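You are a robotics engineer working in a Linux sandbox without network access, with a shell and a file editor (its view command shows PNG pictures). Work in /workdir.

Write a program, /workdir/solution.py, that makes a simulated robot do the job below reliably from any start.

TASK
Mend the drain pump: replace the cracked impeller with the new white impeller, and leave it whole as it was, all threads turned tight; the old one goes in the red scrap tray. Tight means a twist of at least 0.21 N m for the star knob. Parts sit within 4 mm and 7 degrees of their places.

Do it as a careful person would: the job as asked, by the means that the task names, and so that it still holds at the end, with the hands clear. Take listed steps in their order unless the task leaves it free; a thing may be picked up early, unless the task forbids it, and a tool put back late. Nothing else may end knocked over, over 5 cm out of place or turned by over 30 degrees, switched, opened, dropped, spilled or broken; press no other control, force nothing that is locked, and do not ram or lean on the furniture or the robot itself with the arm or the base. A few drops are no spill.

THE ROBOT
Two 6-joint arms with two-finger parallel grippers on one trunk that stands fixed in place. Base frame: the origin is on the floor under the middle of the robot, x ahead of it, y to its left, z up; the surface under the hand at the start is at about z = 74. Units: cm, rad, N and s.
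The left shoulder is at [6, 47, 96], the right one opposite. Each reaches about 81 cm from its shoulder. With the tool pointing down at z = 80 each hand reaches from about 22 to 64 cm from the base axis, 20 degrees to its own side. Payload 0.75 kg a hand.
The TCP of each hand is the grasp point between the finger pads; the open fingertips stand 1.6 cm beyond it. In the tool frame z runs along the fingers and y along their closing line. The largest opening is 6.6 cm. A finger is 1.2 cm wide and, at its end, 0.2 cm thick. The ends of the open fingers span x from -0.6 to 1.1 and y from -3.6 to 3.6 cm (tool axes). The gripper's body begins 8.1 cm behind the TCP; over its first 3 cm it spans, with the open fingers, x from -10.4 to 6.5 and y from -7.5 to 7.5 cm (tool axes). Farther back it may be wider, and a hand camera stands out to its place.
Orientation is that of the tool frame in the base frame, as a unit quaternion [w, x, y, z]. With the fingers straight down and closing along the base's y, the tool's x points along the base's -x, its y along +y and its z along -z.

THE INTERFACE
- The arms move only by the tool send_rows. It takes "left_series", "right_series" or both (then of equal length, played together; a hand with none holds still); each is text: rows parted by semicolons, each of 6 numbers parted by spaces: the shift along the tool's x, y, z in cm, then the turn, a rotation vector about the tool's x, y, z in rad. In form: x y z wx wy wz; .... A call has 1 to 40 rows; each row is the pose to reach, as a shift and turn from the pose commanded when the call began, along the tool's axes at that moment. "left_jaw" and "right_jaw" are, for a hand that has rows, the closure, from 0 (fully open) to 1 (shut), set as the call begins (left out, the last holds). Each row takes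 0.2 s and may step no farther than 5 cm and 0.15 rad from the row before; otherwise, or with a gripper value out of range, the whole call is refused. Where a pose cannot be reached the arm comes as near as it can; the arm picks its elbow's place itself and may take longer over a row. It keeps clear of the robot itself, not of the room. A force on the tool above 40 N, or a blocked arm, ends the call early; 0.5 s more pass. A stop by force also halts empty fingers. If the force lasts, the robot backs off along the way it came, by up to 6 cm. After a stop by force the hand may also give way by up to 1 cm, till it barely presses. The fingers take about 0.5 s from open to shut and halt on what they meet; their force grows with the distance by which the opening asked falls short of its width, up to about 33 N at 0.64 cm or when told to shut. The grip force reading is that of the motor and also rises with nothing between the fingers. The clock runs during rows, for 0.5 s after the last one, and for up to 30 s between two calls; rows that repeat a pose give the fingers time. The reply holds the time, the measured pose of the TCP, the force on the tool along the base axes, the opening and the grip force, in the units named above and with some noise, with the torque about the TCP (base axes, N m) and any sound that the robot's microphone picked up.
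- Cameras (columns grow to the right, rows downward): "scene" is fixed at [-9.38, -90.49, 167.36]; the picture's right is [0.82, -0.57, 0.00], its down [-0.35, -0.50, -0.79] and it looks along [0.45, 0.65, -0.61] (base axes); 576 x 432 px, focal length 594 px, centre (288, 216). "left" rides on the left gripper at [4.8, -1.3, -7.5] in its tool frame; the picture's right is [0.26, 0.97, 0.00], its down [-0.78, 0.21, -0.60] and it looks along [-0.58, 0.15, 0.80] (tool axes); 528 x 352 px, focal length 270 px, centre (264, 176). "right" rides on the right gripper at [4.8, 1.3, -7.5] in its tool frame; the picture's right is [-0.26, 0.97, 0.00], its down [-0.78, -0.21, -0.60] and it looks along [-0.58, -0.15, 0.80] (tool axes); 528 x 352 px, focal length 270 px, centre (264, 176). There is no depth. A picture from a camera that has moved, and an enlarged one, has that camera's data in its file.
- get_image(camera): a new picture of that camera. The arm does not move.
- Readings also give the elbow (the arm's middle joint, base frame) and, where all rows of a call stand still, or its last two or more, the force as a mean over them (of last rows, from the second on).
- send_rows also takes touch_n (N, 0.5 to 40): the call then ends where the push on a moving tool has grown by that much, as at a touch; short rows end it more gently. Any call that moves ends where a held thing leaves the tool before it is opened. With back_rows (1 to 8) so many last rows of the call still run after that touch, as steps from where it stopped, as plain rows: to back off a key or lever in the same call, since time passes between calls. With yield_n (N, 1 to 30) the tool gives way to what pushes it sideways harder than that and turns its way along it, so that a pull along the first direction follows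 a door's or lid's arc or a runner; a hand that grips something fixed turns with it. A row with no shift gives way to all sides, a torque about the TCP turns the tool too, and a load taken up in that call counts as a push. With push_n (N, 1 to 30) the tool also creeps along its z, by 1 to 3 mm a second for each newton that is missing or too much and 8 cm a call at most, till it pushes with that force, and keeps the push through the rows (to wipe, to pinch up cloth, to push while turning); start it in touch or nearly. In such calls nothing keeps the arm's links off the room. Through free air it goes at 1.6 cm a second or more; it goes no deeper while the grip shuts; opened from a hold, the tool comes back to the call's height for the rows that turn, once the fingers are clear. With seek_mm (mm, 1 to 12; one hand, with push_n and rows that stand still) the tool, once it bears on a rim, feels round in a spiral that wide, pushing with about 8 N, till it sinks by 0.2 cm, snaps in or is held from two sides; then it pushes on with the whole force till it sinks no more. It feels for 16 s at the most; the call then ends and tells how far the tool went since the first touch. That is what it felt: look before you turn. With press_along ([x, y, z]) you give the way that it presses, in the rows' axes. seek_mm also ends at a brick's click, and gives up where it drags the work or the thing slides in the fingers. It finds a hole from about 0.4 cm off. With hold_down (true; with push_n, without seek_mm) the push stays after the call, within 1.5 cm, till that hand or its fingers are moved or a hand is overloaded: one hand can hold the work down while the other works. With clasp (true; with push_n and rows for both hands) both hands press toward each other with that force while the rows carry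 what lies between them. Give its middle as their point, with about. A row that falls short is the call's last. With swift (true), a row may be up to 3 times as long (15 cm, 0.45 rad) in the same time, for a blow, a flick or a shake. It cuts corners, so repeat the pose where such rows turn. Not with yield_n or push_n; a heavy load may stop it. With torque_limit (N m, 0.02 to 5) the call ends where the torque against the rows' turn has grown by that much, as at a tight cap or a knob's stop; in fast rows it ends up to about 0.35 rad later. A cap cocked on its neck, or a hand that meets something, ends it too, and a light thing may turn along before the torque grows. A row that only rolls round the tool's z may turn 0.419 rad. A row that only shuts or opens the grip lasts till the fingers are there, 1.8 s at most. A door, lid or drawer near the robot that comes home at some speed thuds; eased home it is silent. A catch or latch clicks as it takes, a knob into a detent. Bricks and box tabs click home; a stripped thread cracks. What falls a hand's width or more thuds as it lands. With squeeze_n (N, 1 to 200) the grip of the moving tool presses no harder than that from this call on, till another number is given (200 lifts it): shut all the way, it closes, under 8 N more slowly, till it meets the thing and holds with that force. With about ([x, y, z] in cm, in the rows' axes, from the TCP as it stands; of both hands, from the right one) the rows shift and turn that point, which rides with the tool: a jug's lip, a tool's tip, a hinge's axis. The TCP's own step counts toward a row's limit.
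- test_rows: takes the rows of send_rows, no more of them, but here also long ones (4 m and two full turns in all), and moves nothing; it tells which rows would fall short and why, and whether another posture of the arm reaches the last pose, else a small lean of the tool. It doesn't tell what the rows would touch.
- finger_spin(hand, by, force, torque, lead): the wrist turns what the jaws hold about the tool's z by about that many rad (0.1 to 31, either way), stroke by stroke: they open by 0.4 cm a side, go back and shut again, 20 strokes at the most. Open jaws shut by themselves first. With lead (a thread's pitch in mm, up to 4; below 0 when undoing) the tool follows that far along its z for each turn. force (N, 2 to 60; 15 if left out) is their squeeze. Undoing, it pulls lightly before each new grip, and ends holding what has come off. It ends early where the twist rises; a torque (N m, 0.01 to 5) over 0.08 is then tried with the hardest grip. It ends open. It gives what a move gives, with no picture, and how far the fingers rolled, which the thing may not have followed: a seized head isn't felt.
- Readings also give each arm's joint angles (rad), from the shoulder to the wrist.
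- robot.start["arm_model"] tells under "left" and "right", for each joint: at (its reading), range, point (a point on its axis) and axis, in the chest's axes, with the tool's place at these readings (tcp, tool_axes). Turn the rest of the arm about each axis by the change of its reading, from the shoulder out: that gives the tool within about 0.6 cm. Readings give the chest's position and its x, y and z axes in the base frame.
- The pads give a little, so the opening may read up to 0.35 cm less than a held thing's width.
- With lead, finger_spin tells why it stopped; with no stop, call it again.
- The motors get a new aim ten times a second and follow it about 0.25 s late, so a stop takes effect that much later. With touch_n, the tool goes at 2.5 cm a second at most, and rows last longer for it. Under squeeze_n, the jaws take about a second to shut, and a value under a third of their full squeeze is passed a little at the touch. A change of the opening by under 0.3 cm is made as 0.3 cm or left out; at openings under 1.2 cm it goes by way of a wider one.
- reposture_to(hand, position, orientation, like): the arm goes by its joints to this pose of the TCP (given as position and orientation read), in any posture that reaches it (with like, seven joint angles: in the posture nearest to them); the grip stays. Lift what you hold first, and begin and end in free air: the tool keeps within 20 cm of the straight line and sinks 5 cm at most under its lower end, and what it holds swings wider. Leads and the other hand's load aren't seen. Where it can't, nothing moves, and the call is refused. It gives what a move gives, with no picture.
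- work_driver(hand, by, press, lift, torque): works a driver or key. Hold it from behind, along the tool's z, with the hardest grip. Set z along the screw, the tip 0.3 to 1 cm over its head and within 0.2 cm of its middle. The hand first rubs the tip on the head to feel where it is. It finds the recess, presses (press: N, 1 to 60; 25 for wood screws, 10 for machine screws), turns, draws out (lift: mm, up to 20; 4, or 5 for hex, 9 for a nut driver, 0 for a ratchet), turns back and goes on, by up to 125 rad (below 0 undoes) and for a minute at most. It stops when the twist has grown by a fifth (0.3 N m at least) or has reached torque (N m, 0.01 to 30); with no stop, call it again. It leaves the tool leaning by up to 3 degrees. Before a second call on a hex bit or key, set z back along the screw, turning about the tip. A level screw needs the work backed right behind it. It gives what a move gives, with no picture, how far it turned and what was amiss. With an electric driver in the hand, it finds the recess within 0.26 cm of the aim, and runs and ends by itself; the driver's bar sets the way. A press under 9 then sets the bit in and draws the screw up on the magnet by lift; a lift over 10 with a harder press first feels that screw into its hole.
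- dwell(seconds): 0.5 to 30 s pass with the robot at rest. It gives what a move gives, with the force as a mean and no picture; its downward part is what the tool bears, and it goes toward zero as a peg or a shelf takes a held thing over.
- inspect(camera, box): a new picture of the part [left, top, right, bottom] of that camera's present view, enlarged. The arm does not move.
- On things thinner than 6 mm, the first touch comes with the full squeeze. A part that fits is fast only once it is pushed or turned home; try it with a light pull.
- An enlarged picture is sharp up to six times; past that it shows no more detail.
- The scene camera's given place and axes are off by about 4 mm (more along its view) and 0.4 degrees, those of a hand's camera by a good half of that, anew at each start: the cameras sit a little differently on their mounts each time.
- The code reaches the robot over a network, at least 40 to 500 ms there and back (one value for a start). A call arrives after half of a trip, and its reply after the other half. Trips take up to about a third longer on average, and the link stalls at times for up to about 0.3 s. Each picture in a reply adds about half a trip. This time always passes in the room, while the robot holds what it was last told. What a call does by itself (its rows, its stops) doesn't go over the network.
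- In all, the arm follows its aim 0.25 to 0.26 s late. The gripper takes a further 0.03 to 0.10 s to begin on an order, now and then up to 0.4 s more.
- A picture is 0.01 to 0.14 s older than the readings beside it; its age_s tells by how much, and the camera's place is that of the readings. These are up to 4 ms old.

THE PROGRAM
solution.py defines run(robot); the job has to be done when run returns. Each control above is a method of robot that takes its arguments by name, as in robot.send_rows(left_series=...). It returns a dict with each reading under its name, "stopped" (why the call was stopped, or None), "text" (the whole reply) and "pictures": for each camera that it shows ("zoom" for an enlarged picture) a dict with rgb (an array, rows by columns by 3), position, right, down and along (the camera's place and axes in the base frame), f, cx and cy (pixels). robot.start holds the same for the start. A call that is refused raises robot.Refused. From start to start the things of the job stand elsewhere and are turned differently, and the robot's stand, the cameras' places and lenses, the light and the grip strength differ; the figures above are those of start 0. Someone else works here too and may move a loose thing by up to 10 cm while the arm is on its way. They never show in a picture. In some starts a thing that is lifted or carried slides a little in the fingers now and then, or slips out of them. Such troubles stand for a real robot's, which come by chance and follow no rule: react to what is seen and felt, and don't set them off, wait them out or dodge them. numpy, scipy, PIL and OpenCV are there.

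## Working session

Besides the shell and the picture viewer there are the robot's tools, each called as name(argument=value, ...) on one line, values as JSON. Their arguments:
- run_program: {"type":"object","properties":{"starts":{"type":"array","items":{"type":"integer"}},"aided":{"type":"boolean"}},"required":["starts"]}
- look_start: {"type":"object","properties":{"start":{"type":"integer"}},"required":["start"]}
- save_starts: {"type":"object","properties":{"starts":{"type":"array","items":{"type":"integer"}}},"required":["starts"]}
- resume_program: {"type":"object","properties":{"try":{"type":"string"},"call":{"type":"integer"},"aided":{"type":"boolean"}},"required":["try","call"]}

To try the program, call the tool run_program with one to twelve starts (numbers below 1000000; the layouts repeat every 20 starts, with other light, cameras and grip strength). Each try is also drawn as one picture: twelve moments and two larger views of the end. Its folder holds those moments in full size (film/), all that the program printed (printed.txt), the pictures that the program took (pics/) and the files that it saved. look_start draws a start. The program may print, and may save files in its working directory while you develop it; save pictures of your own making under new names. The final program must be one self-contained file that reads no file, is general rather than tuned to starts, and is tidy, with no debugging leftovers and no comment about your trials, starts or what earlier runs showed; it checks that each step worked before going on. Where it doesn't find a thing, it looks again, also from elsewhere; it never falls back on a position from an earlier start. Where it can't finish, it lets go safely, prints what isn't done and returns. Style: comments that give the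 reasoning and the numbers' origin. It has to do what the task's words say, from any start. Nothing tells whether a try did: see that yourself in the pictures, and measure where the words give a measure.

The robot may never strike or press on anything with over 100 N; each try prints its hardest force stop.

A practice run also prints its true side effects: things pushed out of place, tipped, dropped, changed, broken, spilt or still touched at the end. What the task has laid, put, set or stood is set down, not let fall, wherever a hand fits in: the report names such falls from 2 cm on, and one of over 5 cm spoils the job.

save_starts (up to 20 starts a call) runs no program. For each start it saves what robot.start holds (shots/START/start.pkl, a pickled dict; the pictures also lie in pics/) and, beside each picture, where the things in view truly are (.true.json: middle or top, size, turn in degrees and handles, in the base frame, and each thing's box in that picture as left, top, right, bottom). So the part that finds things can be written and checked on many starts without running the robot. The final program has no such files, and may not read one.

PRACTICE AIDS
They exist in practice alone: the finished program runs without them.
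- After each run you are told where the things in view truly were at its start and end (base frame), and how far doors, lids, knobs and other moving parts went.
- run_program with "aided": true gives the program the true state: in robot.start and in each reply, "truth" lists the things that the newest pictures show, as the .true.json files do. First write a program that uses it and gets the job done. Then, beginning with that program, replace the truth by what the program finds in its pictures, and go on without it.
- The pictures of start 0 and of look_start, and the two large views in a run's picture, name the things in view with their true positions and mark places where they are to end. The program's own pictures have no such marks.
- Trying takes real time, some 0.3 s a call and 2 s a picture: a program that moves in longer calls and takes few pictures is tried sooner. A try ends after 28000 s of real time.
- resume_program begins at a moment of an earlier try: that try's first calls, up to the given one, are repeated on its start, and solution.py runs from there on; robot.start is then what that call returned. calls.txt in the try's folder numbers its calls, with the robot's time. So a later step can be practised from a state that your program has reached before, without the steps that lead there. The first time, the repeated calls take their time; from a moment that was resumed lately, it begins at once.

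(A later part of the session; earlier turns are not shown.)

```bash
cd /workdir && cat devtail.py base5.py exp5.py exp6.py exp9.py dev.py
```

```text
# ---- dev helpers
import pickle
np.set_printoptions(precision=3,suppress=True,linewidth=160)
LOGF=open('log.txt','w'); PICS=[]
def log(*a): print(*a,file=LOGF,flush=True)
def shiftsearch(v,sh,where,R=40,blur=2.0,step=1.5):
    P,T=v.outline(sh,where,spacing=5,clip=False); sp,n=v.spots_and_normals(where,P,T)
    g=np.arange(-R,R+.1,step); G=np.stack(np.meshgrid(g,g),-1).reshape(-1,2)
    sc=np.concatenate([v.agreement(sp[None]+G[i:i+500,None],n[None],blur).sum(1) for i in range(0,len(G),500)])
    d=G[np.argmax(sc)]; c=sp.mean(0)
    a,b=unit(v.rays(c)),unit(v.rays(c+d))
    return pose(axes=turn(np.cross(a,b)))@where
def overlay(v,items,S=1):
    im=cv2.resize((255*(v.rgb/255.)**0.7).astype(np.uint8),None,fx=S,fy=S,interpolation=cv2.INTER_CUBIC)
    for k,(sh,w) in enumerate(items):
        P,T=v.outline(sh,w,[it for j,it in enumerate(items) if j!=k],spacing=4)
        if not len(P): continue
        sp,n=v.spots_and_normals(w,P,T); d,s=v.nearest_edges(sp,n,1)
        for u,dd,ss in zip(sp,d,s):
            col=(0,255,0) if abs(dd)<1.2 and ss>0.3 else (255,0,0)
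            cv2.circle(im,tuple(np.round((u*S-0.5)*16).astype(int)),10,col,-1,cv2.LINE_AA,4)
    return im
NS=[0]
def snap(name,v,items=()):
    NS[0]+=1; cv2.imwrite('d%03d_%s.png'%(NS[0],name),overlay(v,items)[...,::-1])
class Spy:
    def __init__(s,r): s._r=r; s.start=r.start; s.Refused=r.Refused; s.n=0; s.truth={}
    def __getattr__(s,k):
        f=getattr(s._r,k)
        def g(**a):
            s.n+=1; r=f(**a)
            if 'truth' in r: s.truth=r['truth']
            std=('stops so far','time','left_','right_','chest','right joints','left joints')
            extra=[l for l in r['text'].split('\n') if not l.startswith(std) and l!='taken' and 'of its own' not in l]
            if extra: log('   #%d'%s.n,k,{x:y for x,y in a.items() if 'series' not in x},'|'.join(extra))
            return r
        return g
def st(H,name,P=None):
    T=H.tool(); p=T[:3,3]-(0 if P is None else P[:3,3]); 
    log('#%d'%H.robot.n,name,'t',H.reply['time'],'p',np.round(p,2),'tilt',np.round(np.degrees(T[:2,2]),1),'q',H.joints,'gap',H.gap,'gf',H.reply[H.side+'_gripper_force'],'F',H.force,'M',H.reply[H.side+'_moment'])
def tr(robot,*names):
    for t in robot.truth:
        if any(n in t['name'] for n in names): log('      truth',t['name'],t.get('centre'),'yaw',t['yaw'],'tilt',t.get('tilt'),t.get('foot_top_z'),t['size'])
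def seat(H):
    v=View(H.robot.start['pictures'][H.side]); fe=finger_edges(H.gap)
    f=v.fit(fe,shiftsearch(v,fe,H.seat,R=20),[.2,.2,.3,.003,.003,.003],prior=H.seat,widths=(8,5,3,2,1,1)); H.seat=f.where; log('seat',f.share)
def sceneshot(robot,name,c,s=9):
    v=View(robot.start['pictures']['scene']); w=carry(inverse(v.given),c); u=v.project(w); h=max(36,s*v.focal/w[2])
    u=np.clip(u,[h*4/3,h],[576-h*4/3,432-h])
    v=View(robot.inspect(camera='scene',box=[float(u[0]-h*4/3),float(u[1]-h),float(u[0]+h*4/3),float(u[1]+h)])['pictures']['zoom']); snap(name,v); return v

def ckpt(robot,name,*hands,**more):
    d=dict(n=robot.n,hands=[{k:v for k,v in h.__dict__.items() if k not in('robot','reply')} for h in hands],more=more)
    pickle.dump(d,open('ck_%s.pkl'%name,'wb')); log('CKPT',name,robot.n)
def restore(robot,path):
    d=pickle.load(open(path,'rb')); hs=[]
    for st_ in d['hands']:
        h=Hand.__new__(Hand); h.__dict__.update(st_); h.robot=robot; h.reply=robot.start; hs.append(h)
    return hs,d['more']
KEEP=[]
def keep(H,name,v):
    NS[0]+=1; fn='k%03d_%s'%(NS[0],name); cv2.imwrite(fn+'.png',v.rgb[...,::-1])
    KEEP.append(dict(file=fn,f=v.focal,c=v.centre,cam=H.camera(),tic=H.tool_in_camera(),gap=H.gap,things={k:H.where(k) for k in H.things},truth=H.robot.truth)); pickle.dump(KEEP,open('keep.pkl','wb'))
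STUDS=Shape([drum(0.3,5.3,7.0,y=y,show='hs') for y in (-5.7,5.7)])
SHANK=Shape(KNOB.solids)
def pumpshape(housing=True,knobs=(0,1)):
    s=MOTOR+(HOUSING.at(pose([0,0,FLANGE_Z])) if housing else Shape([]))
    for k in knobs: s=s+SHANK.at(pose(KNOB_PLACES[k]))
    return s
def see(H,shape,name='pump',R=0,others=(),tag=None):
    v=H.look(); w,_=H.expect(name)
    f=H.learn_from(v,name,shape,others=others,start=shiftsearch(v,shape,w,R=R,blur=2.5,step=2) if R else None,widths=(6,6,4,3,2,1.5,1) if R else (4,2.5,1.5,1,1))
    P=H.where(name); log('   see',name,'%.2f'%f.share,f.count,P[:3,3],'%.3f'%yaw_of(P),'%.3f'%tilt_of(P))
    if tag: snap(tag,v,[(shape,f.where)]+list(others))
    return v,f
def roll(H,angle,jaw,wait,step=0.4,**o):
    n=int(np.ceil(abs(angle)/step)); a0=H.aim
    return H.send([a0]*wait+[a0@pose(axes=turn([0,0,angle*(i+1)/n])) for i in range(n)],jaw,**o)
def around(H,shape,R):
    c=H.where('pump')[:3,3]; b=H.bearing(c)
    for i,(d,yaw,lean) in enumerate([([-7,0,22],0,0.1),([-3,-3,19],1.0,0.0),([-3,3,19],-1.0,0.0),([-9,0,17],0.2,0.45)]):
        H.move(H.pointing(c+turn([0,0,b])@d,b+yaw,lean),jaw=6.6); see(H,shape,R=R if i==0 else 10)
    log(H.errors[:15])
def carry_pump(H,shape,to):
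    P=H.where('pump'); top=P[:3,3]+[0,0,11.2]
    G=H.pointing(top,yaw_of(P)+np.pi/2)
    H.move(shifted(G,[0,0,5]),jaw=4.6); see(H,shape); H.settle(shifted(G,[0,0,2.8]),tries=2); H.settle(G,tries=2); see(H,shape,tag='gripp')
    H.jaws(0,6,squeeze_n=200); st(H,'gripped')
    held=inverse(H.tool())@H.where('pump')
    G=H.tool(); H.move(shifted(G,[0,0,2]),speed=0.5); st(H,'lift'); H.loosen('pump',[.2,.2,1,.05,.05,.05]); see(H,shape,R=20,tag='lift'); tr(H.robot,'motor')
    H.move(shifted(G,[0,0,2]),speed=0.5); st(H,'lift')
    G=to@inverse(held); H.move(shifted(G,[0,0,2]),speed=1.5); st(H,'over'); H.note('pump',H.tool()@held,[.5,.5,.5,.1,.1,.05]); see(H,shape,R=10,tag='over'); tr(H.robot,'motor')
    H.move(shifted(G,[0,0,-0.1]),speed=0.4,learn=False); st(H,'down'); H.lag[:,0]=SAG; H.move(G,learn=False);st(H,'down'); H.jaws(4.6,4); st(H,'open'); H.move(shifted(G,[0,0,6]))
    H.note('pump',to,[.5,.5,.01,.001,.001,.05])
def unscrew(H,k,shape,lobe=0.655):
    P=H.where('pump'); K=carry(P,KNOB_PLACES[k]); b=H.bearing(K)
    yaw=b+wrap(yaw_of(P)+lobe+np.pi/6-b,np.pi/3)-2*np.pi/3
    def G(rise): return H.pointing(carry(H.where('pump'),KNOB_PLACES[k])+[0,0,(KNOB_HEAD+KNOB_TOP)/2+0.7+rise],yaw)
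    H.move(G(5),jaw=4.2); see(H,shape); H.settle(G(2.4),tries=3); see(H,shape); 
    for it in range(11):
        H.settle(G(0.067*it),tries=4,within=0.12); st(H,'at',H.where('pump'))
        roll(H,-4*np.pi/3,0,6,squeeze_n=30 if it==0 else 10); st(H,'stroke',H.where('pump'))
        if it==10: break
        roll(H,4*np.pi/3,4.2,3)
        H.loosen('pump',[.1,.1,0,0,0,.02]); see(H,shape); tr(H.robot,'knob','motor')
    T=H.tool(); H.move(shifted(T,[0,0,1.5]),speed=0.4); st(H,'lift',H.where('pump')); v,f=see(H,shape,tag='lift'); keep(H,'lift',v); tr(H.robot,'knob','motor')
    return inverse(T)@standing(K+[0,0,0.65],yaw_of(T@DOWN4))
DOWN4=pose(axes=DOWN)
def park(H,held,place,opening,yaw=None,up=6,name=''):
    T=H.tool(); height=(T@held)[2,3]; z=89.5-height+T[2,3]
    G=H.pointing(np.r_[place,74+T[2,3]-height],yaw)
    H.move(shifted(T,[0,0,max(0.5,up-(height-74))+0.0]),speed=2); z=H.tool()[2,3]
    H.move(H.pointing(np.r_[place,z],yaw),speed=3); H.move(shifted(G,[0,0,0.8]),speed=2); v=H.look(); keep(H,'held'+name,v)
    H.move(shifted(G,[0,0,-0.25]),speed=0.3,learn=False); st(H,'down'); H.jaws(opening,4); H.move(shifted(G,[0,0,4]),speed=1.5); v=H.look(); keep(H,'parked'+name,v)
    H.move(H.pointing(np.r_[place,91],yaw))
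def leaning(tip,heading,lean,roll=0):
    R=turn([0,0,heading])@turn([0,-lean,0])@DOWN@turn([0,0,roll])
    return pose(tip,R)@pose([-0.36,0,-1.58])
def zoomat(H,tag,p,h=70):
    v=H.look(); keep(H,tag,v); u=v.project(carry(inverse(H.camera()),p)); u=np.clip(u,[1.5*h,h],[528-1.5*h,352-h]); keep(H,tag+'z',H.look([u[0]-1.5*h,u[1]-h,u[0]+1.5*h,u[1]+h]))
def back(G,d): return G@pose([0,0,-d])
def run(robot):
    robot=Spy(robot); H=Hand(robot,'right'); seat(H); H.resync()
    T={t['name']:t for t in robot.start['truth']}
    c=np.array(T['pump motor']['centre']); c[2]=74; H.note('pump',pose(c),[.5,.5,.01,.001,.001,.03])
    ALL=pumpshape(); around(H,ALL,45)
    carry_pump(H,ALL,standing([36,-15,74])); around(H,ALL,20); tr(robot,'motor'); ckpt(robot,'moved',H)
    held=unscrew(H,0,pumpshape(True,(1,))); park(H,held,[36,-31],4.2,up=8); tr(robot,'knob')
    held=unscrew(H,1,pumpshape(True,())); park(H,held,[30,-31],4.2,up=13); tr(robot,'knob'); ckpt(robot,'knobs',H)
def run(robot):
    robot=Spy(robot); (H,),_=restore(robot,'/workdir/runs/014_start14/ck_knobs.pkl'); robot.n=163
    sh=pumpshape(True,())+STUDS
    P=H.where('pump'); c=P[:3,3]; G=H.pointing(c+[0,0,11.2],0.0)
    H.move(shifted(G,[0,0,5]),jaw=4.6); v,f=see(H,sh); keep(H,'housing',v); H.settle(shifted(G,[0,0,2.8]),tries=2); H.settle(G,tries=3)
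    H.jaws(0,6,squeeze_n=25); st(H,'gripped'); T=H.tool(); held=inverse(T)@H.where('pump')@pose([0,0,5.3])
    for z in (1,2,4.5):
        H.move(shifted(T,[0,0,z]),speed=0.5); st(H,'lift'); v=H.look(); keep(H,'hlift',v); tr(robot,'housing','guard','motor')
    park(H,held,[30,-42],4.6,yaw=0.0,up=11,name='H'); tr(robot,'housing')
    sh=MOTOR+STUDS
    def views(tag):
        for d,yaw,lean in (([-4,0,14],0,0),([0,-3,13],1.4,0),([-5,-4,10],0.7,0.6)):
            H.move(H.pointing(c+d,yaw,lean),jaw=6.6); v,f=see(H,sh); keep(H,tag,v)
            u=v.project(carry(f.where,[0,0,6.3])); u=np.clip(u,[105,70],[423,282]); keep(H,tag+'z',H.look([u[0]-105,u[1]-70,u[0]+105,u[1]+70]))
    views('guard')
    G=H.pointing(H.where('pump')[:3,3]+[0,0,7.9],0.0); H.settle(shifted(G,[0,0,2.5]),tries=2); H.settle(G,tries=3)
    H.jaws(0,6,squeeze_n=12); st(H,'gripped'); T=H.tool(); held=inverse(T)@H.where('pump')@pose([0,0,5.3])
    for z in (1,4):
        H.move(shifted(T,[0,0,z]),speed=0.5); st(H,'lift'); v=H.look(); keep(H,'glift',v); tr(robot,'guard','motor','cracked')
    park(H,held,[42,-29],6.6,yaw=0.0,up=10,name='G'); tr(robot,'guard')
    views('imp'); tr(robot,'cracked'); ckpt(robot,'open',H)
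def run(robot):
    S0=pickle.load(open('/workdir/shots/14/start.pkl','rb'))
    robot=Spy(robot); (H,),_=restore(robot,'/workdir/runs/015_start14/ck_open.pkl'); robot.n=220
    now=robot.start; robot.start=S0; L=Hand(robot,'left'); seat(L); L.read(now); L.resync(); r=np.radians
    sh=MOTOR+STUDS; c=H.where('pump')[:3,3]
    H.move(H.pointing([30,-34,96],0.5))
    L.note('pump',H.where('pump'),[.5,.5,.01,.001,.001,.03])
    for i,(h,l,ro,d) in enumerate(((-60,25,0,14),(-30,35,50,11),(-95,30,-50,11),(-90,45,0,10))):
        L.move(back(leaning(c+[0,0,4],r(h),r(l),r(ro)),d),jaw=6.6); see(L,sh,R=45 if i==0 else 12,tag='L'); st(L,'view')
    log(L.errors[:15])
    L.move(back(leaning(c+[0,0,4],r(-90),r(45)),14),jaw=4.8)
    def GH(up): return leaning(H.where('pump')[:3,3]+[0,-0.9,5.3+0.45+up],r(90),r(55))
    H.move(back(GH(5),6),jaw=6.2); see(H,sh,R=12,tag='R'); st(H,'view')
    H.move(GH(3)); see(H,sh,tag='R'); H.settle(GH(1.5),tries=3); see(H,sh,tag='R'); H.settle(GH(1.0),tries=3); H.move(GH(0),speed=0.3,learn=False); st(H,'touch',H.where('pump')); see(H,sh,tag='R')
    ckpt(robot,'two',H,L)
    for p in (1,2,3):
        H.move(GH(-p),speed=0.3,learn=False); st(H,'press',H.where('pump'))
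    see(H,sh,tag='R'); tr(robot,'motor')
    def GL(): return leaning(L.where('pump')[:3,3]+[0,-0.55,6.45],r(-90),r(45))
    for d in (6,3): 
        L.settle(back(GL(),d),tries=2); see(L,sh,tag='L'); st(L,'appr',L.where('pump'))
    sceneshot(robot,'two',c+[0,0,12],14)
    L.settle(GL(),tries=3); see(L,sh,tag='L'); L.jaws(0,7,squeeze_n=200); st(L,'gripped',L.where('pump')); sceneshot(robot,'two',c+[0,0,12],14); T=L.tool()
    for z in np.arange(0.5,5.1,0.5):
        L.move(shifted(T,[0,0,z]),speed=0.3,learn=False); st(L,'pull',L.where('pump')); H.read(L.reply); log('    R',H.force,H.tool()[:3,3]-c)
        if L.tool()[2,3]-T[2,3]>1.5: break
    v=L.look(); keep(L,'pulled',v); v=H.look(); keep(H,'pulled',v); tr(robot,'cracked','motor'); ckpt(robot,'pulled',H,L)
import pickle, glob, json
from PIL import Image
for _f in ['a_geom','b_view','c_parts']:
    exec(open(f'/workdir/src/{_f}.py').read())
def loadpic(f):
    j=json.load(open(f.replace('.png','.json'))); j['rgb']=np.array(Image.open(f).convert('RGB')); return j
def overlay(v,items,S=2,crop=None,gamma=1.0):
    im=cv2.resize((255*(v.rgb/255.)**gamma).astype(np.uint8),None,fx=S,fy=S,interpolation=cv2.INTER_CUBIC)
    for k,(sh,w) in enumerate(items):
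        P,T=v.outline(sh,w,[it for j,it in enumerate(items) if j!=k],spacing=2.5 if S>=2 else 4)
        if not len(P): continue
        sp,n=v.spots_and_normals(w,P,T); d,s=v.nearest_edges(sp,n,1)
        for u,dd,ss in zip(sp,d,s):
            col=(0,255,0) if abs(dd)<1.2 and ss>0.3 else (255,0,0)
            cv2.circle(im,tuple(np.round((u*S-0.5)*16).astype(int)),12,col,-1,cv2.LINE_AA,4)
    if crop is not None: im=im[int(crop[1]*S):int(crop[3]*S),int(crop[0]*S):int(crop[2]*S)]
    return im
def grid(ims,cols,out='/workdir/m0.png'):
    h=max(i.shape[0] for i in ims); w=max(i.shape[1] for i in ims)
    W=np.zeros((h*((len(ims)+cols-1)//cols),w*cols,3),np.uint8)
    for j,i in enumerate(ims): W[(j//cols)*h:(j//cols)*h+i.shape[0],(j%cols)*w:(j%cols)*w+i.shape[1]]=i
    Image.fromarray(W).save(out)
def shiftsearch(v,sh,where,R=40,blur=2.0,step=1.5):
    P,T=v.outline(sh,where,spacing=5,clip=False); sp,n=v.spots_and_normals(where,P,T)
    g=np.arange(-R,R+.1,step); G=np.stack(np.meshgrid(g,g),-1).reshape(-1,2)
    sc=np.concatenate([v.agreement(sp[None]+G[i:i+500,None],n[None],blur).sum(1) for i in range(0,len(G),500)])
    d=G[np.argmax(sc)]; c=sp.mean(0)
    a,b=unit(v.rays(c)),unit(v.rays(c+d))
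    return pose(axes=turn(np.cross(a,b)))@where
def q2R(q): return Rotation.from_quat([q[1],q[2],q[3],q[0]]).as_matrix()
np.set_printoptions(precision=3,suppress=True,linewidth=160)
def bundle(G,keys,items,model,spread,widths=(4,2.5,1.5,1,1),gs=0.3,others=None,verbose=True,sched=None):
    """items: list of dicts v, where, (arg), (prior). Joint refinement of params and poses (shared through 'grp')."""
    G=dict(G); n=len(keys)
    for width in widths:
        H=np.eye(n)/gs**2; g=np.zeros(n); store={}
        for i,it in enumerate(items):
            v=it['v']; w=it['where']; arg=it.get('arg')
            mk=(lambda G_: model(G_,arg)) if arg is not None else model
            sh=mk(G); eye=inverse(w)[:3,3]; E0=sh.edges(eye)
            P,T=v.outline(sh,w,it.get('others',()))
            if len(P)<10: continue
            # which edge each point belongs to
            D=E0[:,1]-E0[:,0]; t=np.clip(((P[:,None]-E0[None,:,0])*D).sum(2)/((D*D).sum(1)+1e-12),0,1)
            dist=norm(P[:,None]-E0[None,:,0]-t[...,None]*D); idx=dist.argmin(1); t=t[np.arange(len(P)),idx]
            sp,nn=v.spots_and_normals(w,P,T); d,s=v.nearest_edges(sp,nn,width)
            seen=carry(w,P); pull=np.c_[nn,-(nn*seen[:,:2]).sum(1)/seen[:,2]]; pull=(pull*v.focal/seen[:,2:])@w[:3,:3]
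            Jp=np.c_[pull,np.cross(P,pull)]; Jg=np.zeros((len(P),n))
            for k,key in enumerate(keys):
                G2=dict(G); G2[key]+=1e-4; E1=mk(G2).edges(eye)
                if E1.shape!=E0.shape: continue
                dE=(E1-E0)/1e-4; dE[np.abs(dE).max((1,2))>50]=0
                Jg[:,k]=((dE[idx,0]*(1-t[:,None])+dE[idx,1]*t[:,None])*pull).sum(1)
            wt=s/(1+(d/(0.7*width))**2)**2/1.5**2
            grp=it.get('grp',('i',i))
            if grp not in store:
                K=np.diag(np.asarray(spread,float)**-2.); off=as_six(inverse(it.get('prior',w))@w)
                store[grp]=[K.copy(),np.zeros((6,n)),-K@off,[]]
            st=store[grp]; st[0]+=Jp.T@(Jp*wt[:,None]); st[1]+=Jp.T@(Jg*wt[:,None]); st[2]+=Jp.T@(wt*d); st[3].append(it)
            H+=Jg.T@(Jg*wt[:,None]); g+=Jg.T@(wt*d); it['share']=(s*(np.abs(d)<1.2)).mean()
        for A,B,b,_ in store.values():
            H-=B.T@np.linalg.solve(A,B); g-=B.T@np.linalg.solve(A,b)
        dg=np.linalg.solve(H,g)*1.3
        for A,B,b,its in store.values():
            st=np.linalg.solve(A,b*1.3-B@dg)
            for it in its: it['where']=it['where']@nudge(st)
        for k,key in enumerate(keys): G[key]+=dg[k]
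        if verbose: print(width,'share %.3f'%np.mean([it.get('share',0) for it in items]),'max step %.3f'%np.abs(dg).max())
    sd=np.sqrt(np.diag(np.linalg.inv(H)))
    print(', '.join(f'{k}={G[k]:.3f}'+('?' if sd[i]>0.03 else '') for i,k in enumerate(keys)))
    return G
JJ=[0,1,3,4,5,6]
def FKm(am,q):
    M=np.eye(4)
    for k,j in enumerate(JJ):
        p=np.array(am['point'][j]); R=turn(unit(np.array(am['axis'][j]))*(q[k]-am['at'][j])); M=M@pose(p-R@p,R)
    return pose([0,0,96])@M@pose(am['tcp'],Rotation.from_matrix(np.array(am['tool_axes']).T).as_matrix())
def IKm(am,T,q):
    q=np.array(q,float)
    for _ in range(8):
        T0=FKm(am,q); e=as_six(inverse(T0)@T)
        J=np.array([as_six(inverse(T0)@FKm(am,q+1e-5*np.eye(6)[k]))/1e-5 for k in range(6)]).T
        q=q+np.linalg.solve(J,e)
    return q
def plot(series,out='/workdir/m0.png',W=1400,H=170):
    ims=[]
    for name,ys in series:
        im=np.full((H,W,3),255,np.uint8); lo=min(np.min(y) for y in ys); hi=max(np.max(y) for y in ys)+1e-9
        for y,c in zip(ys,[(255,0,0),(0,0,255),(0,150,0),(0,0,0)]):
            pts=np.c_[np.linspace(5,W-5,len(y)),H-8-(np.array(y)-lo)/(hi-lo)*(H-16)].astype(np.int32)
            cv2.polylines(im,[pts],False,c,1,cv2.LINE_AA)
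            for p in pts: cv2.circle(im,tuple(int(a) for a in p),2,c,-1)
        cv2.putText(im,f'{name} [{lo:.3f},{hi:.3f}]',(5,14),0,0.5,(0,0,0)); im[-1]=0; ims.append(im)
    Image.fromarray(np.vstack(ims)).save(out)
```

```bash
cd /workdir && ls runs/015_start14 runs/016_start14 runs/018_start14 runs/014_start14| head -150; cat mont.py sh.py; cat runs/018_start14/log.txt | cut -c1-260
```

```text
runs/014_start14:
calls.txt
ck_knobs.pkl
ck_moved.pkl
d001_gripp.png
d002_lift.png
d003_over.png
d004_lift.png
d008_lift.png
film
film.png
k005_lift.png
k006_held.png
k007_parked.png
k009_lift.png
k010_held.png
k011_parked.png
keep.pkl
log.txt
pics
printed.txt
solution.py

runs/015_start14:
calls.txt
ck_open.pkl
film
film.png
k001_housing.png
k002_hlift.png
k003_hlift.png
k004_hlift.png
k005_heldH.png
k006_parkedH.png
k007_guard.png
k008_guardz.png
k009_guard.png
k010_guardz.png
k011_guard.png
k012_guardz.png
k013_glift.png
k014_glift.png
k015_heldG.png
k016_parkedG.png
k017_imp.png
k018_impz.png
k019_imp.png
k020_impz.png
k021_imp.png
k022_impz.png
keep.pkl
log.txt
pics
printed.txt
solution.py

runs/016_start14:
calls.txt
ck_bare.pkl
film
film.png
k001_grip.png
k002_gripz.png
k003_ilift.png
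k004_heldI.png
k005_parkedI.png
k006_shaft.png
k007_shaftz.png
k008_shaft.png
k009_shaftz.png
k010_shaft.png
k011_shaftz.png
k012_white.png
k013_whitez.png
k014_white.png
k015_whitez.png
k016_white.png
k017_whitez.png
keep.pkl
log.txt
pics
printed.txt
solution.py

runs/018_start14:
calls.txt
ck_pulled.pkl
ck_two.pkl
d001_L.png
d002_L.png
d003_L.png
d004_L.png
d005_R.png
d006_R.png
d007_R.png
d008_R.png
d009_R.png
d010_L.png
d011_L.png
d012_two.png
d013_L.png
d014_two.png
film
film.png
k015_pulled.png
k016_pulled.png
keep.pkl
log.txt
pics
printed.txt
solution.py
import sys
from PIL import Image, ImageDraw
out=sys.argv[1]; cols=int(sys.argv[2]); fs=sys.argv[3:]
ims=[Image.open(f).convert('RGB') for f in fs]
w=max(i.width for i in ims); h=max(i.height for i in ims)
rows=(len(ims)+cols-1)//cols
W=Image.new('RGB',(w*cols,h*rows))
for j,i in enumerate(ims):
    ImageDraw.Draw(i).text((3,3),fs[j].split('/')[-1],fill=(255,255,0))
    W.paste(i,((j%cols)*w,(j//cols)*h))
W.save(out)
import sys,re
for l in open(sys.argv[1]):
    l=l.rstrip()
    l=re.sub(r' q \[[^\]]*\]','',l); l=re.sub(r' \[[\d\.]+, [\d\.]+\] \[[\d\., ]+\]$','',l); l=re.sub(r' +',' ',l)
    if l.startswith(' truth'): print(' |'+l.replace(' truth','').replace('star ','').replace('pump ',''),end='')
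    else: print('\n'+l,end='')
seat 0.9974595800296893
   see pump 0.69 409 [ 35.843 -14.886  74.   ] 0.004 0.001
#224 view t 510.4 p [32.66 -9.62 91.88] tilt [ 12.2 -19.8] q [ 1.14   0.735  0.976 -0.049  1.004  0.11 ] gap 6.61 gf 0.1 F [ 2.9 -4.9  0.8] M [0.06, -0.03, -0.04]
   see pump 0.72 388 [ 35.853 -14.878  74.   ] -0.000 0.001
#226 view t 513.6 p [ 29.63 -11.95  88.73] tilt [ 28.2 -16.7] q [ 1.311  0.799  1.03  -0.522  0.915  0.215] gap 6.61 gf 0.1 F [ 0.3 -2.1  1.2] M [0.04, 0.03, 0.01]
   see pump 0.68 426 [ 35.845 -14.877  74.   ] 0.002 0.001
#228 view t 517.8 p [36.69 -9.1  88.92] tilt [ -2.3 -28.2] q [0.965 0.833 0.922 0.394 0.991 0.08 ] gap 6.61 gf 0.1 F [ 1.4 -2.1  0.6] M [-0.05, -0.06, 0.02]
   see pump 0.67 373 [ 35.856 -14.882  74.   ] 0.001 0.001
#230 view t 521.9 p [36.15 -6.92 86.34] tilt [  0.3 -40.5] q [ 0.915  0.689  1.405  0.929  0.555 -1.276] gap 6.61 gf 0.1 F [ 0.1 -1.3 -0.9] M [0.02, 0.03, -0.03]
[ 0.009  0.003  0.004 -0.015  0.006 -0.048  0.116 -0.252  0.354  0.008 -0.005  0.001 -0.    -0.001 -0.   ]
   see pump 0.65 135 [ 35.937 -15.059  74.   ] -0.006 0.001
#233 view t 530.1 p [ 36.07 -21.99  89.24] tilt [ 0.1 47.1] q [ 0.271  0.211  2.25   1.382  0.92  -2.351] gap 6.19 gf 0.1 F [ 0.6 -0.3  0.6] M [-0.04, 0.01, -0.04]
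   see pump 0.47 327 [ 35.934 -15.062  74.   ] -0.005 0.000
   see pump 0.53 422 [ 35.927 -15.071  74.   ] -0.005 0.000
#242 touch t 544.5 p [-0.11 -1.94  6.97] tilt [-0.3 47. ] q [ 0.419  0.501  2.189  1.676  0.829 -2.632] gap 6.19 gf 0.0 F [-2.1 -0.9 -0.2] M [-0.06, -0.16, -0.02]
   see pump 0.49 520 [ 35.929 -15.07   74.   ] -0.005 0.000
CKPT two 243
#244 press t 547.4 p [ 0.32 -1.5   6.95] tilt [-0.1 47.7] q [ 0.419  0.52   2.171  1.698  0.846 -2.648] gap 6.23 gf 1.4 F [-0.9  0.   9.4] M [0.05, 0.31, 0.04]
#245 press t 551.2 p [ 0.16 -1.06  6.84] tilt [ 0.2 48.6] q [ 0.426  0.536  2.175  1.745  0.867 -2.688] gap 6.26 gf 1.9 F [-4.3 -3.  20.3] M [0.24, 0.84, 0.11]
   #246 send_rows {} stopped in row 17 (right hand): the force on the tool passed its limit at 41 N (the readings are from after the stop); the commanded pose is now the measured one
#246 press t 555.0 p [ 0.2  -0.79  6.95] tilt [-0.5 49.2] q [ 0.424  0.548  2.164  1.745  0.892 -2.704] gap 6.26 gf 1.7 F [-2.9 -2.9  3.5] M [-0.09, 0.19, 0.13]
   see pump 0.50 535 [ 35.929 -15.07   74.   ] -0.005 0.000
      truth pump motor [36.1, -14.9, 77.5] yaw -90.0 tilt 0 [74.0, 81.0] [15.0, 11.6, 7.0]
   see pump 0.62 322 [ 35.859 -14.885  74.   ] 0.000 0.001
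#250 appr t 559.2 p [-0.01  4.66 11.92] tilt [ -0.1 -40.3] q [ 0.956  0.778  1.244  0.826  0.583 -1.133] gap 4.79 gf 0.1 F [-0.7  1.1 -0.5] M [-0.05, -0.01, -0.03]
   see pump 0.54 374 [ 35.862 -14.891  74.   ] -0.000 0.001
#253 appr t 563.2 p [-0.03  2.48  9.87] tilt [ -0.2 -40.5] q [ 0.977  0.876  1.131  0.808  0.579 -1.089] gap 4.79 gf 0.0 F [-0.8  0.7 -0.7] M [-0.01, 0.02, -0.02]
   see pump 0.45 469 [ 35.864 -14.894  74.   ] -0.000 0.001
#259 gripped t 571.6 p [-0.02  0.21  8.06] tilt [ -0.1 -40.7] q [ 1.     0.981  0.988  0.759  0.588 -1.023] gap 3.67 gf 33.4 F [ 1.8 -0.3  0.8] M [0.07, 0.01, -0.05]
#261 pull t 574.0 p [-0.    0.27  8.02] tilt [ -0.  -40.4] q [ 1.     0.981  0.986  0.747  0.592 -1.011] gap 3.67 gf 33.3 F [-0.1 -2.4 -3.2] M [-0.2, -0.1, -0.02]
    R [-0.6  0.5  1. ] [ 0.088 -0.789  6.867]
#262 pull t 576.7 p [-0.04  0.35  8.03] tilt [ -0.1 -40.3] q [ 1.     0.979  0.988  0.742  0.595 -1.004] gap 3.67 gf 33.2 F [ 2.9 -4.7 -2.2] M [-0.08, -0.09, 0.05]
    R [-0.9  0.1  2. ] [ 0.027 -0.729  6.867]
#263 pull t 579.9 p [-0.1   0.43  8.08] tilt [ -0.2 -40.1] q [ 1.     0.976  0.99   0.737  0.6   -1.002] gap 3.67 gf 33.0 F [ 5.8 -8.1 -5.8] M [0.09, -0.14, 0.03]
    R [-0.3  0.4  1.5] [ 0.027 -0.729  6.867]
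#264 pull t 583.7 p [-0.15  0.68  8.07] tilt [ -0.6 -39.6] q [ 0.998  0.972  0.993  0.726  0.613 -0.997] gap 3.67 gf 33.1 F [ 3.7 -4.6 -3.7] M [0.22, -0.15, -0.1]
    R [-1.  -0.1  1.6] [-0.004 -0.7    6.867]
#265 pull t 588.0 p [-0.17  0.86  8.11] tilt [ -0.5 -39.3] q [ 0.998  0.965  1.002  0.716  0.613 -0.984] gap 3.67 gf 32.9 F [ 4.7 -7.3 -7.3] M [-0.12, -0.26, -0.14]
    R [-2.2 -1.   1.8] [ 0.023 -0.687  6.948]
#266 pull t 592.8 p [-0.27  1.04  8.1 ] tilt [ -0.8 -38.8] q [ 0.998  0.963  1.     0.698  0.628 -0.969] gap 3.67 gf 32.7 F [ 5.7 -7.7 -7.5] M [0.22, -0.23, -0.02]
    R [-1.6 -0.2  2.5] [ 0.023 -0.687  6.948]
   #267 send_rows {} heard: pop
#267 pull t 598.0 p [ 0.04  0.44 10.8 ] tilt [ -0.  -40.4] q [ 0.998  0.929  0.99   0.702  0.63  -0.953] gap 3.67 gf 33.0 F [ 1.4 -1.6 -1.7] M [-0.04, -0.03, 0.0]
    R [-0.9 -0.1  2.4] [ 0.023 -0.687  6.948]
      truth pump motor [35.8, -14.0, 77.5] yaw -91.0 tilt 0 [74.0, 81.0] [15.0, 11.6, 7.0]
      truth cracked impeller [36.1, -14.7, 83.3] yaw -90.0 tilt 1 [82.3, 84.3] [3.8, 3.8, 2.0]
CKPT pulled 269
```

View /workdir/start0/pics/000_scene.png

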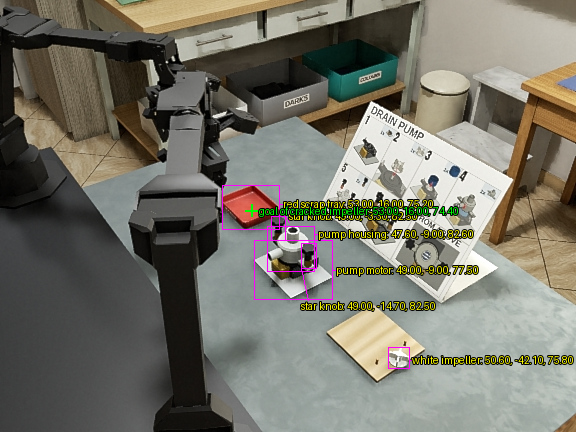

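```bash
cd /workdir && python3 mont.py m0.png 3 runs/015_start14/k00[789]*.png runs/015_start14/k01[012]*.png runs/015_start14/k01[3456]*.png runs/015_start14/k00[25]*.png;  python3 mont.py m1.png 3 runs/015_start14/k01[789]*.png runs/015_start14/k02*.png runs/016_start14/k00[6789]*.png runs/016_start14/k01[01]*.png
```

```text
(no output)
```

View /workdir/m0.png

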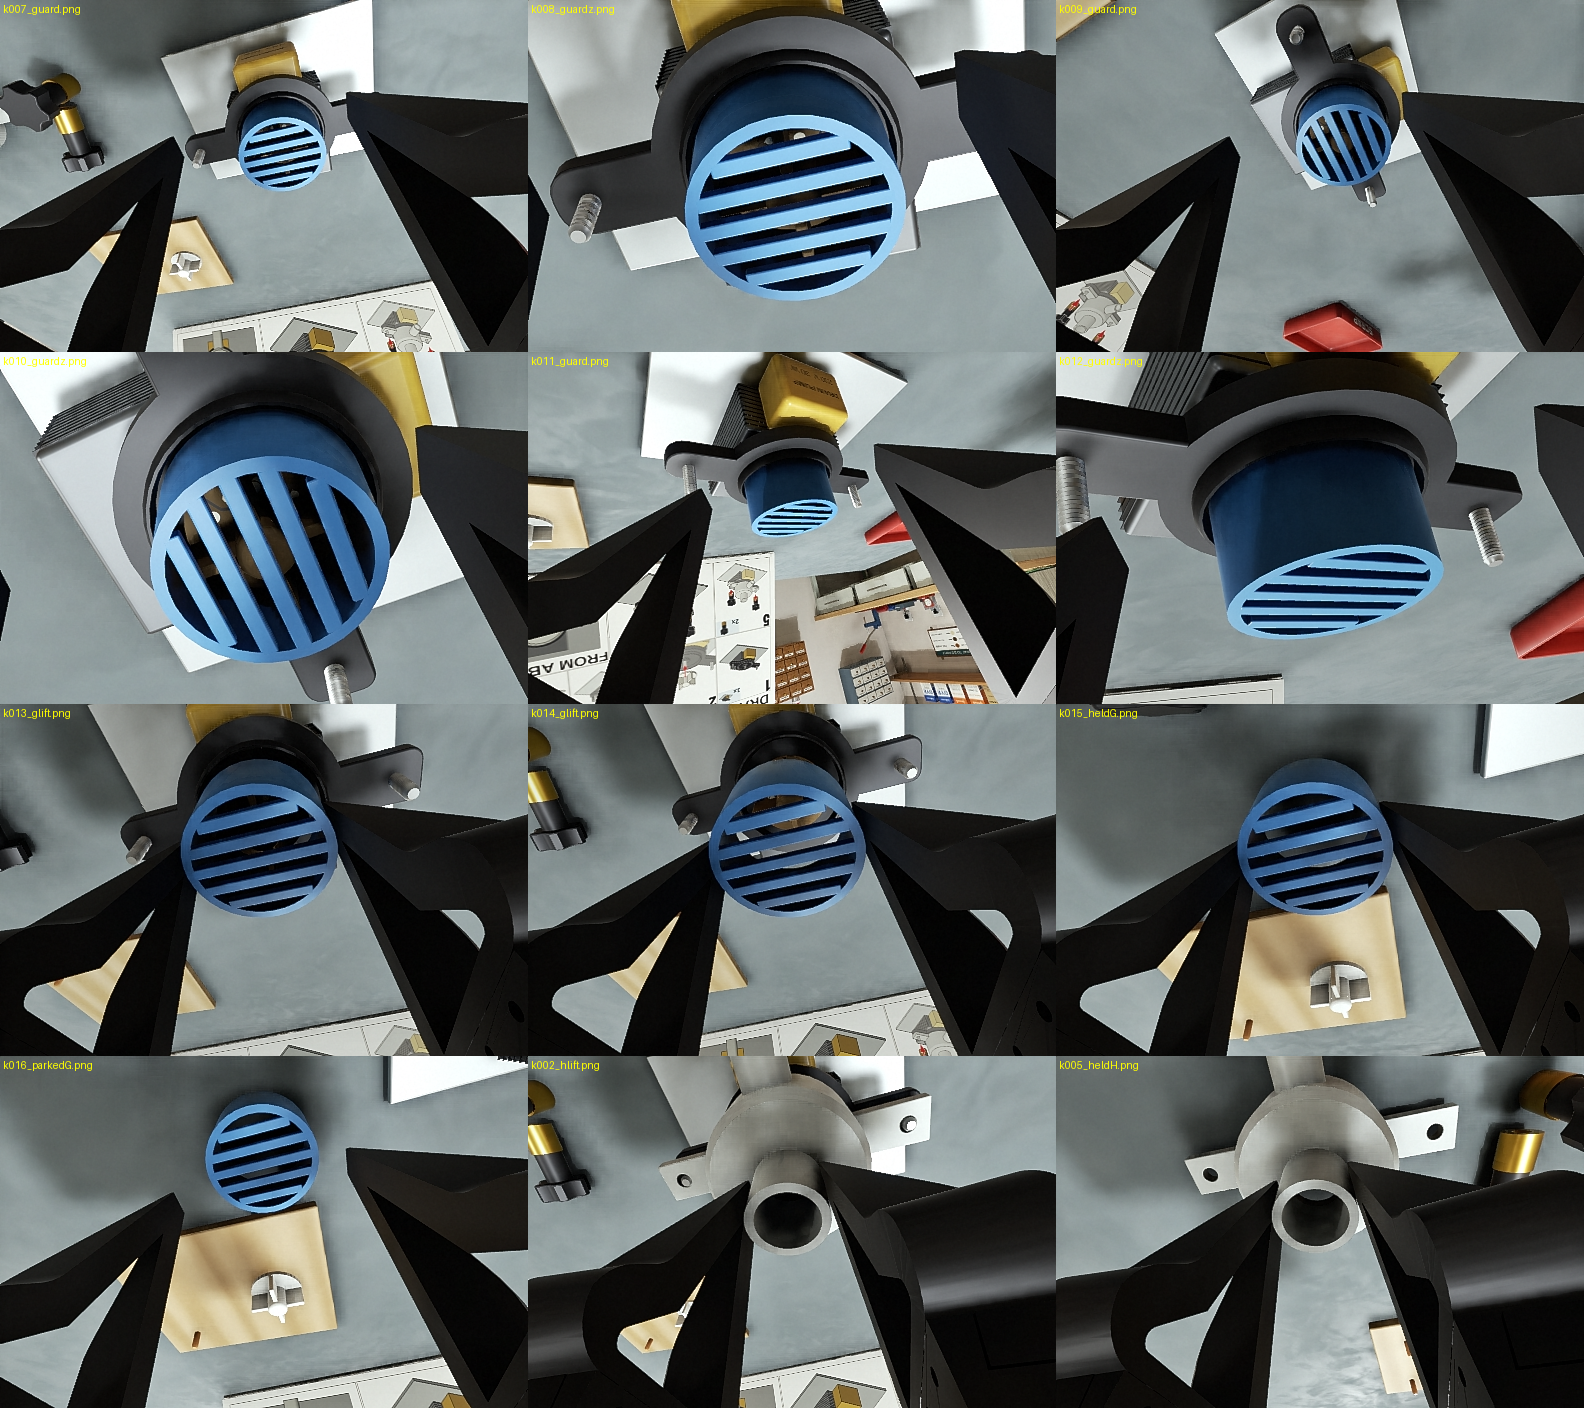

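View /workdir/m1.png

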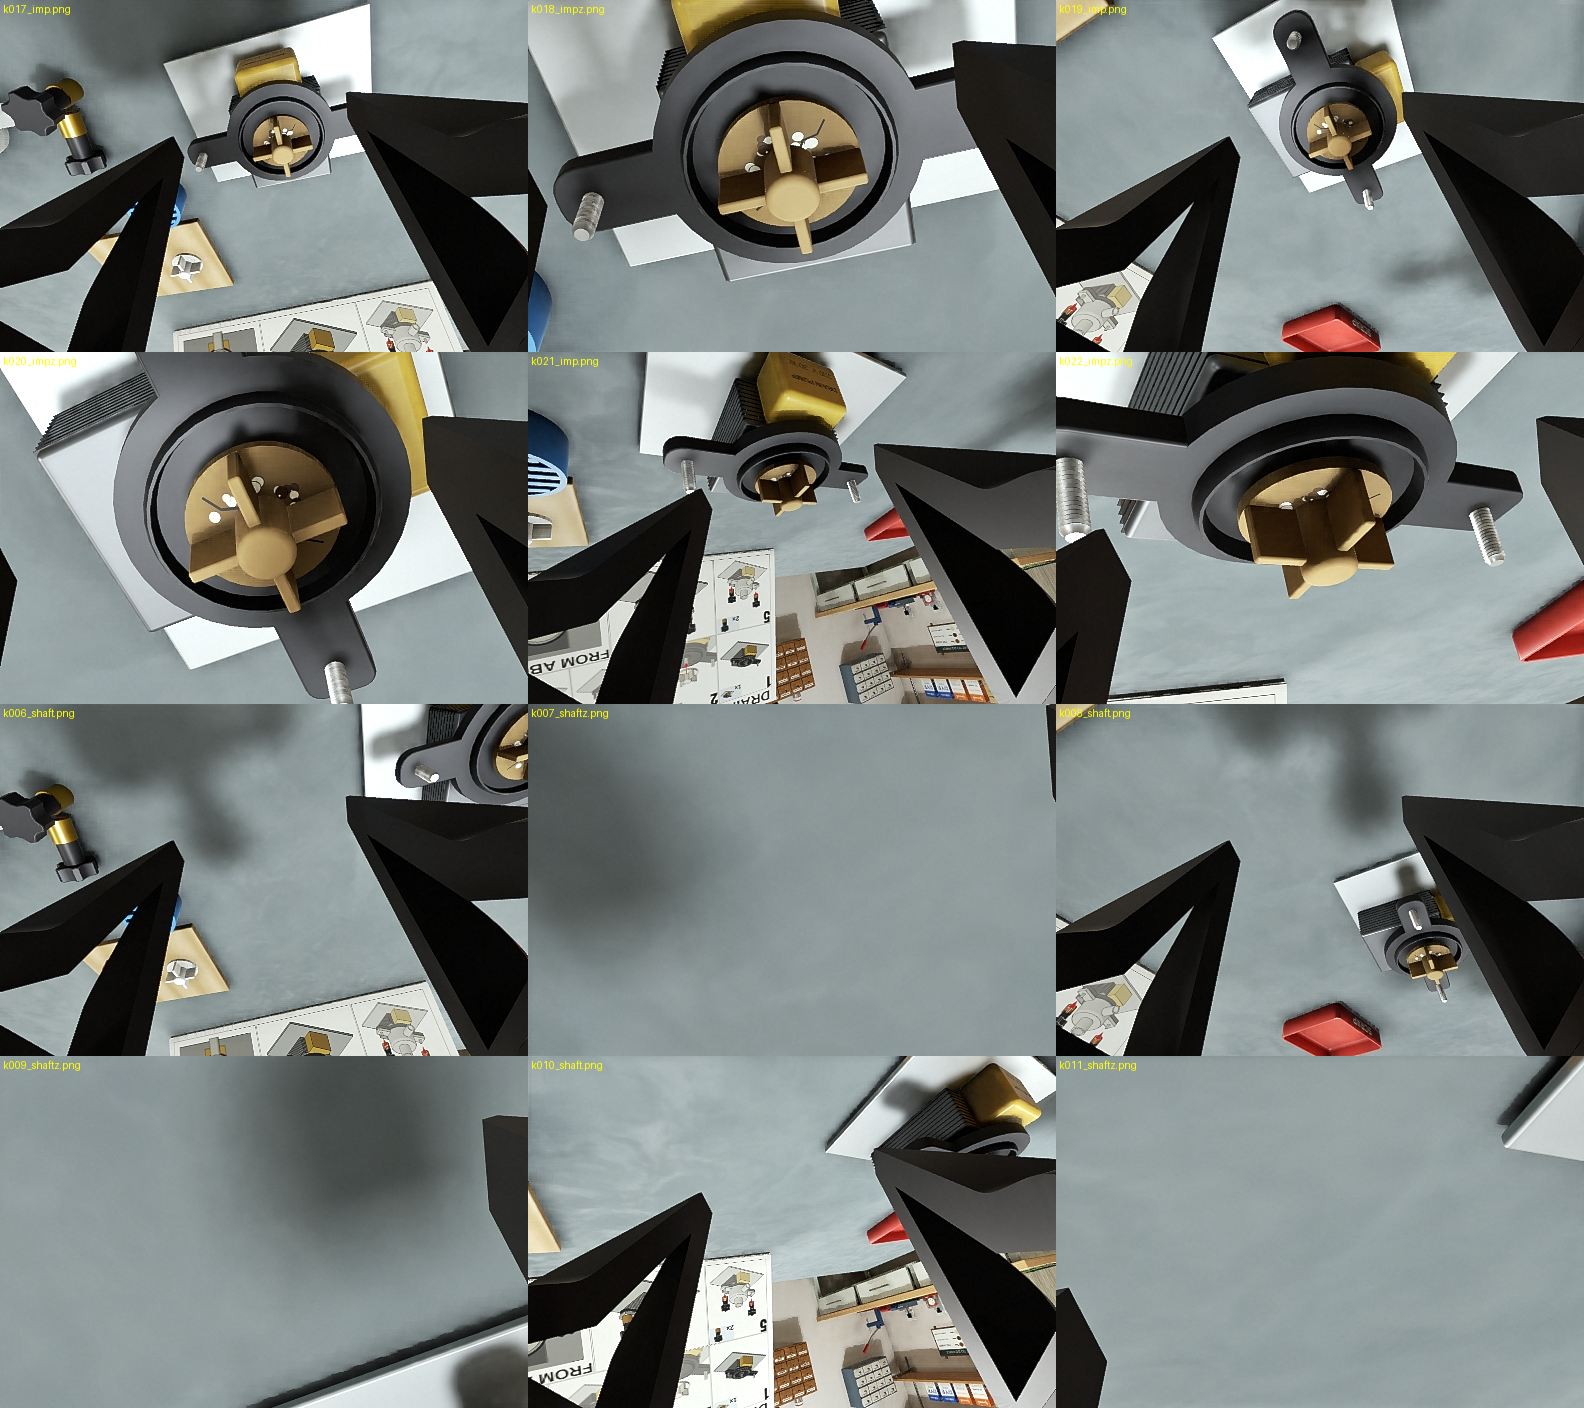

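```bash
cd /workdir && python3 mont.py m0.png 3 runs/016_start14/k01[2-7]*.png runs/016_start14/k00[12]*.png runs/018_start14/k01[56]*.png runs/014_start14/k00[567]*.png runs/014_start14/k009*.png runs/014_start14/k010*.png; ls pics | head -30
```

```text
(no output)
```

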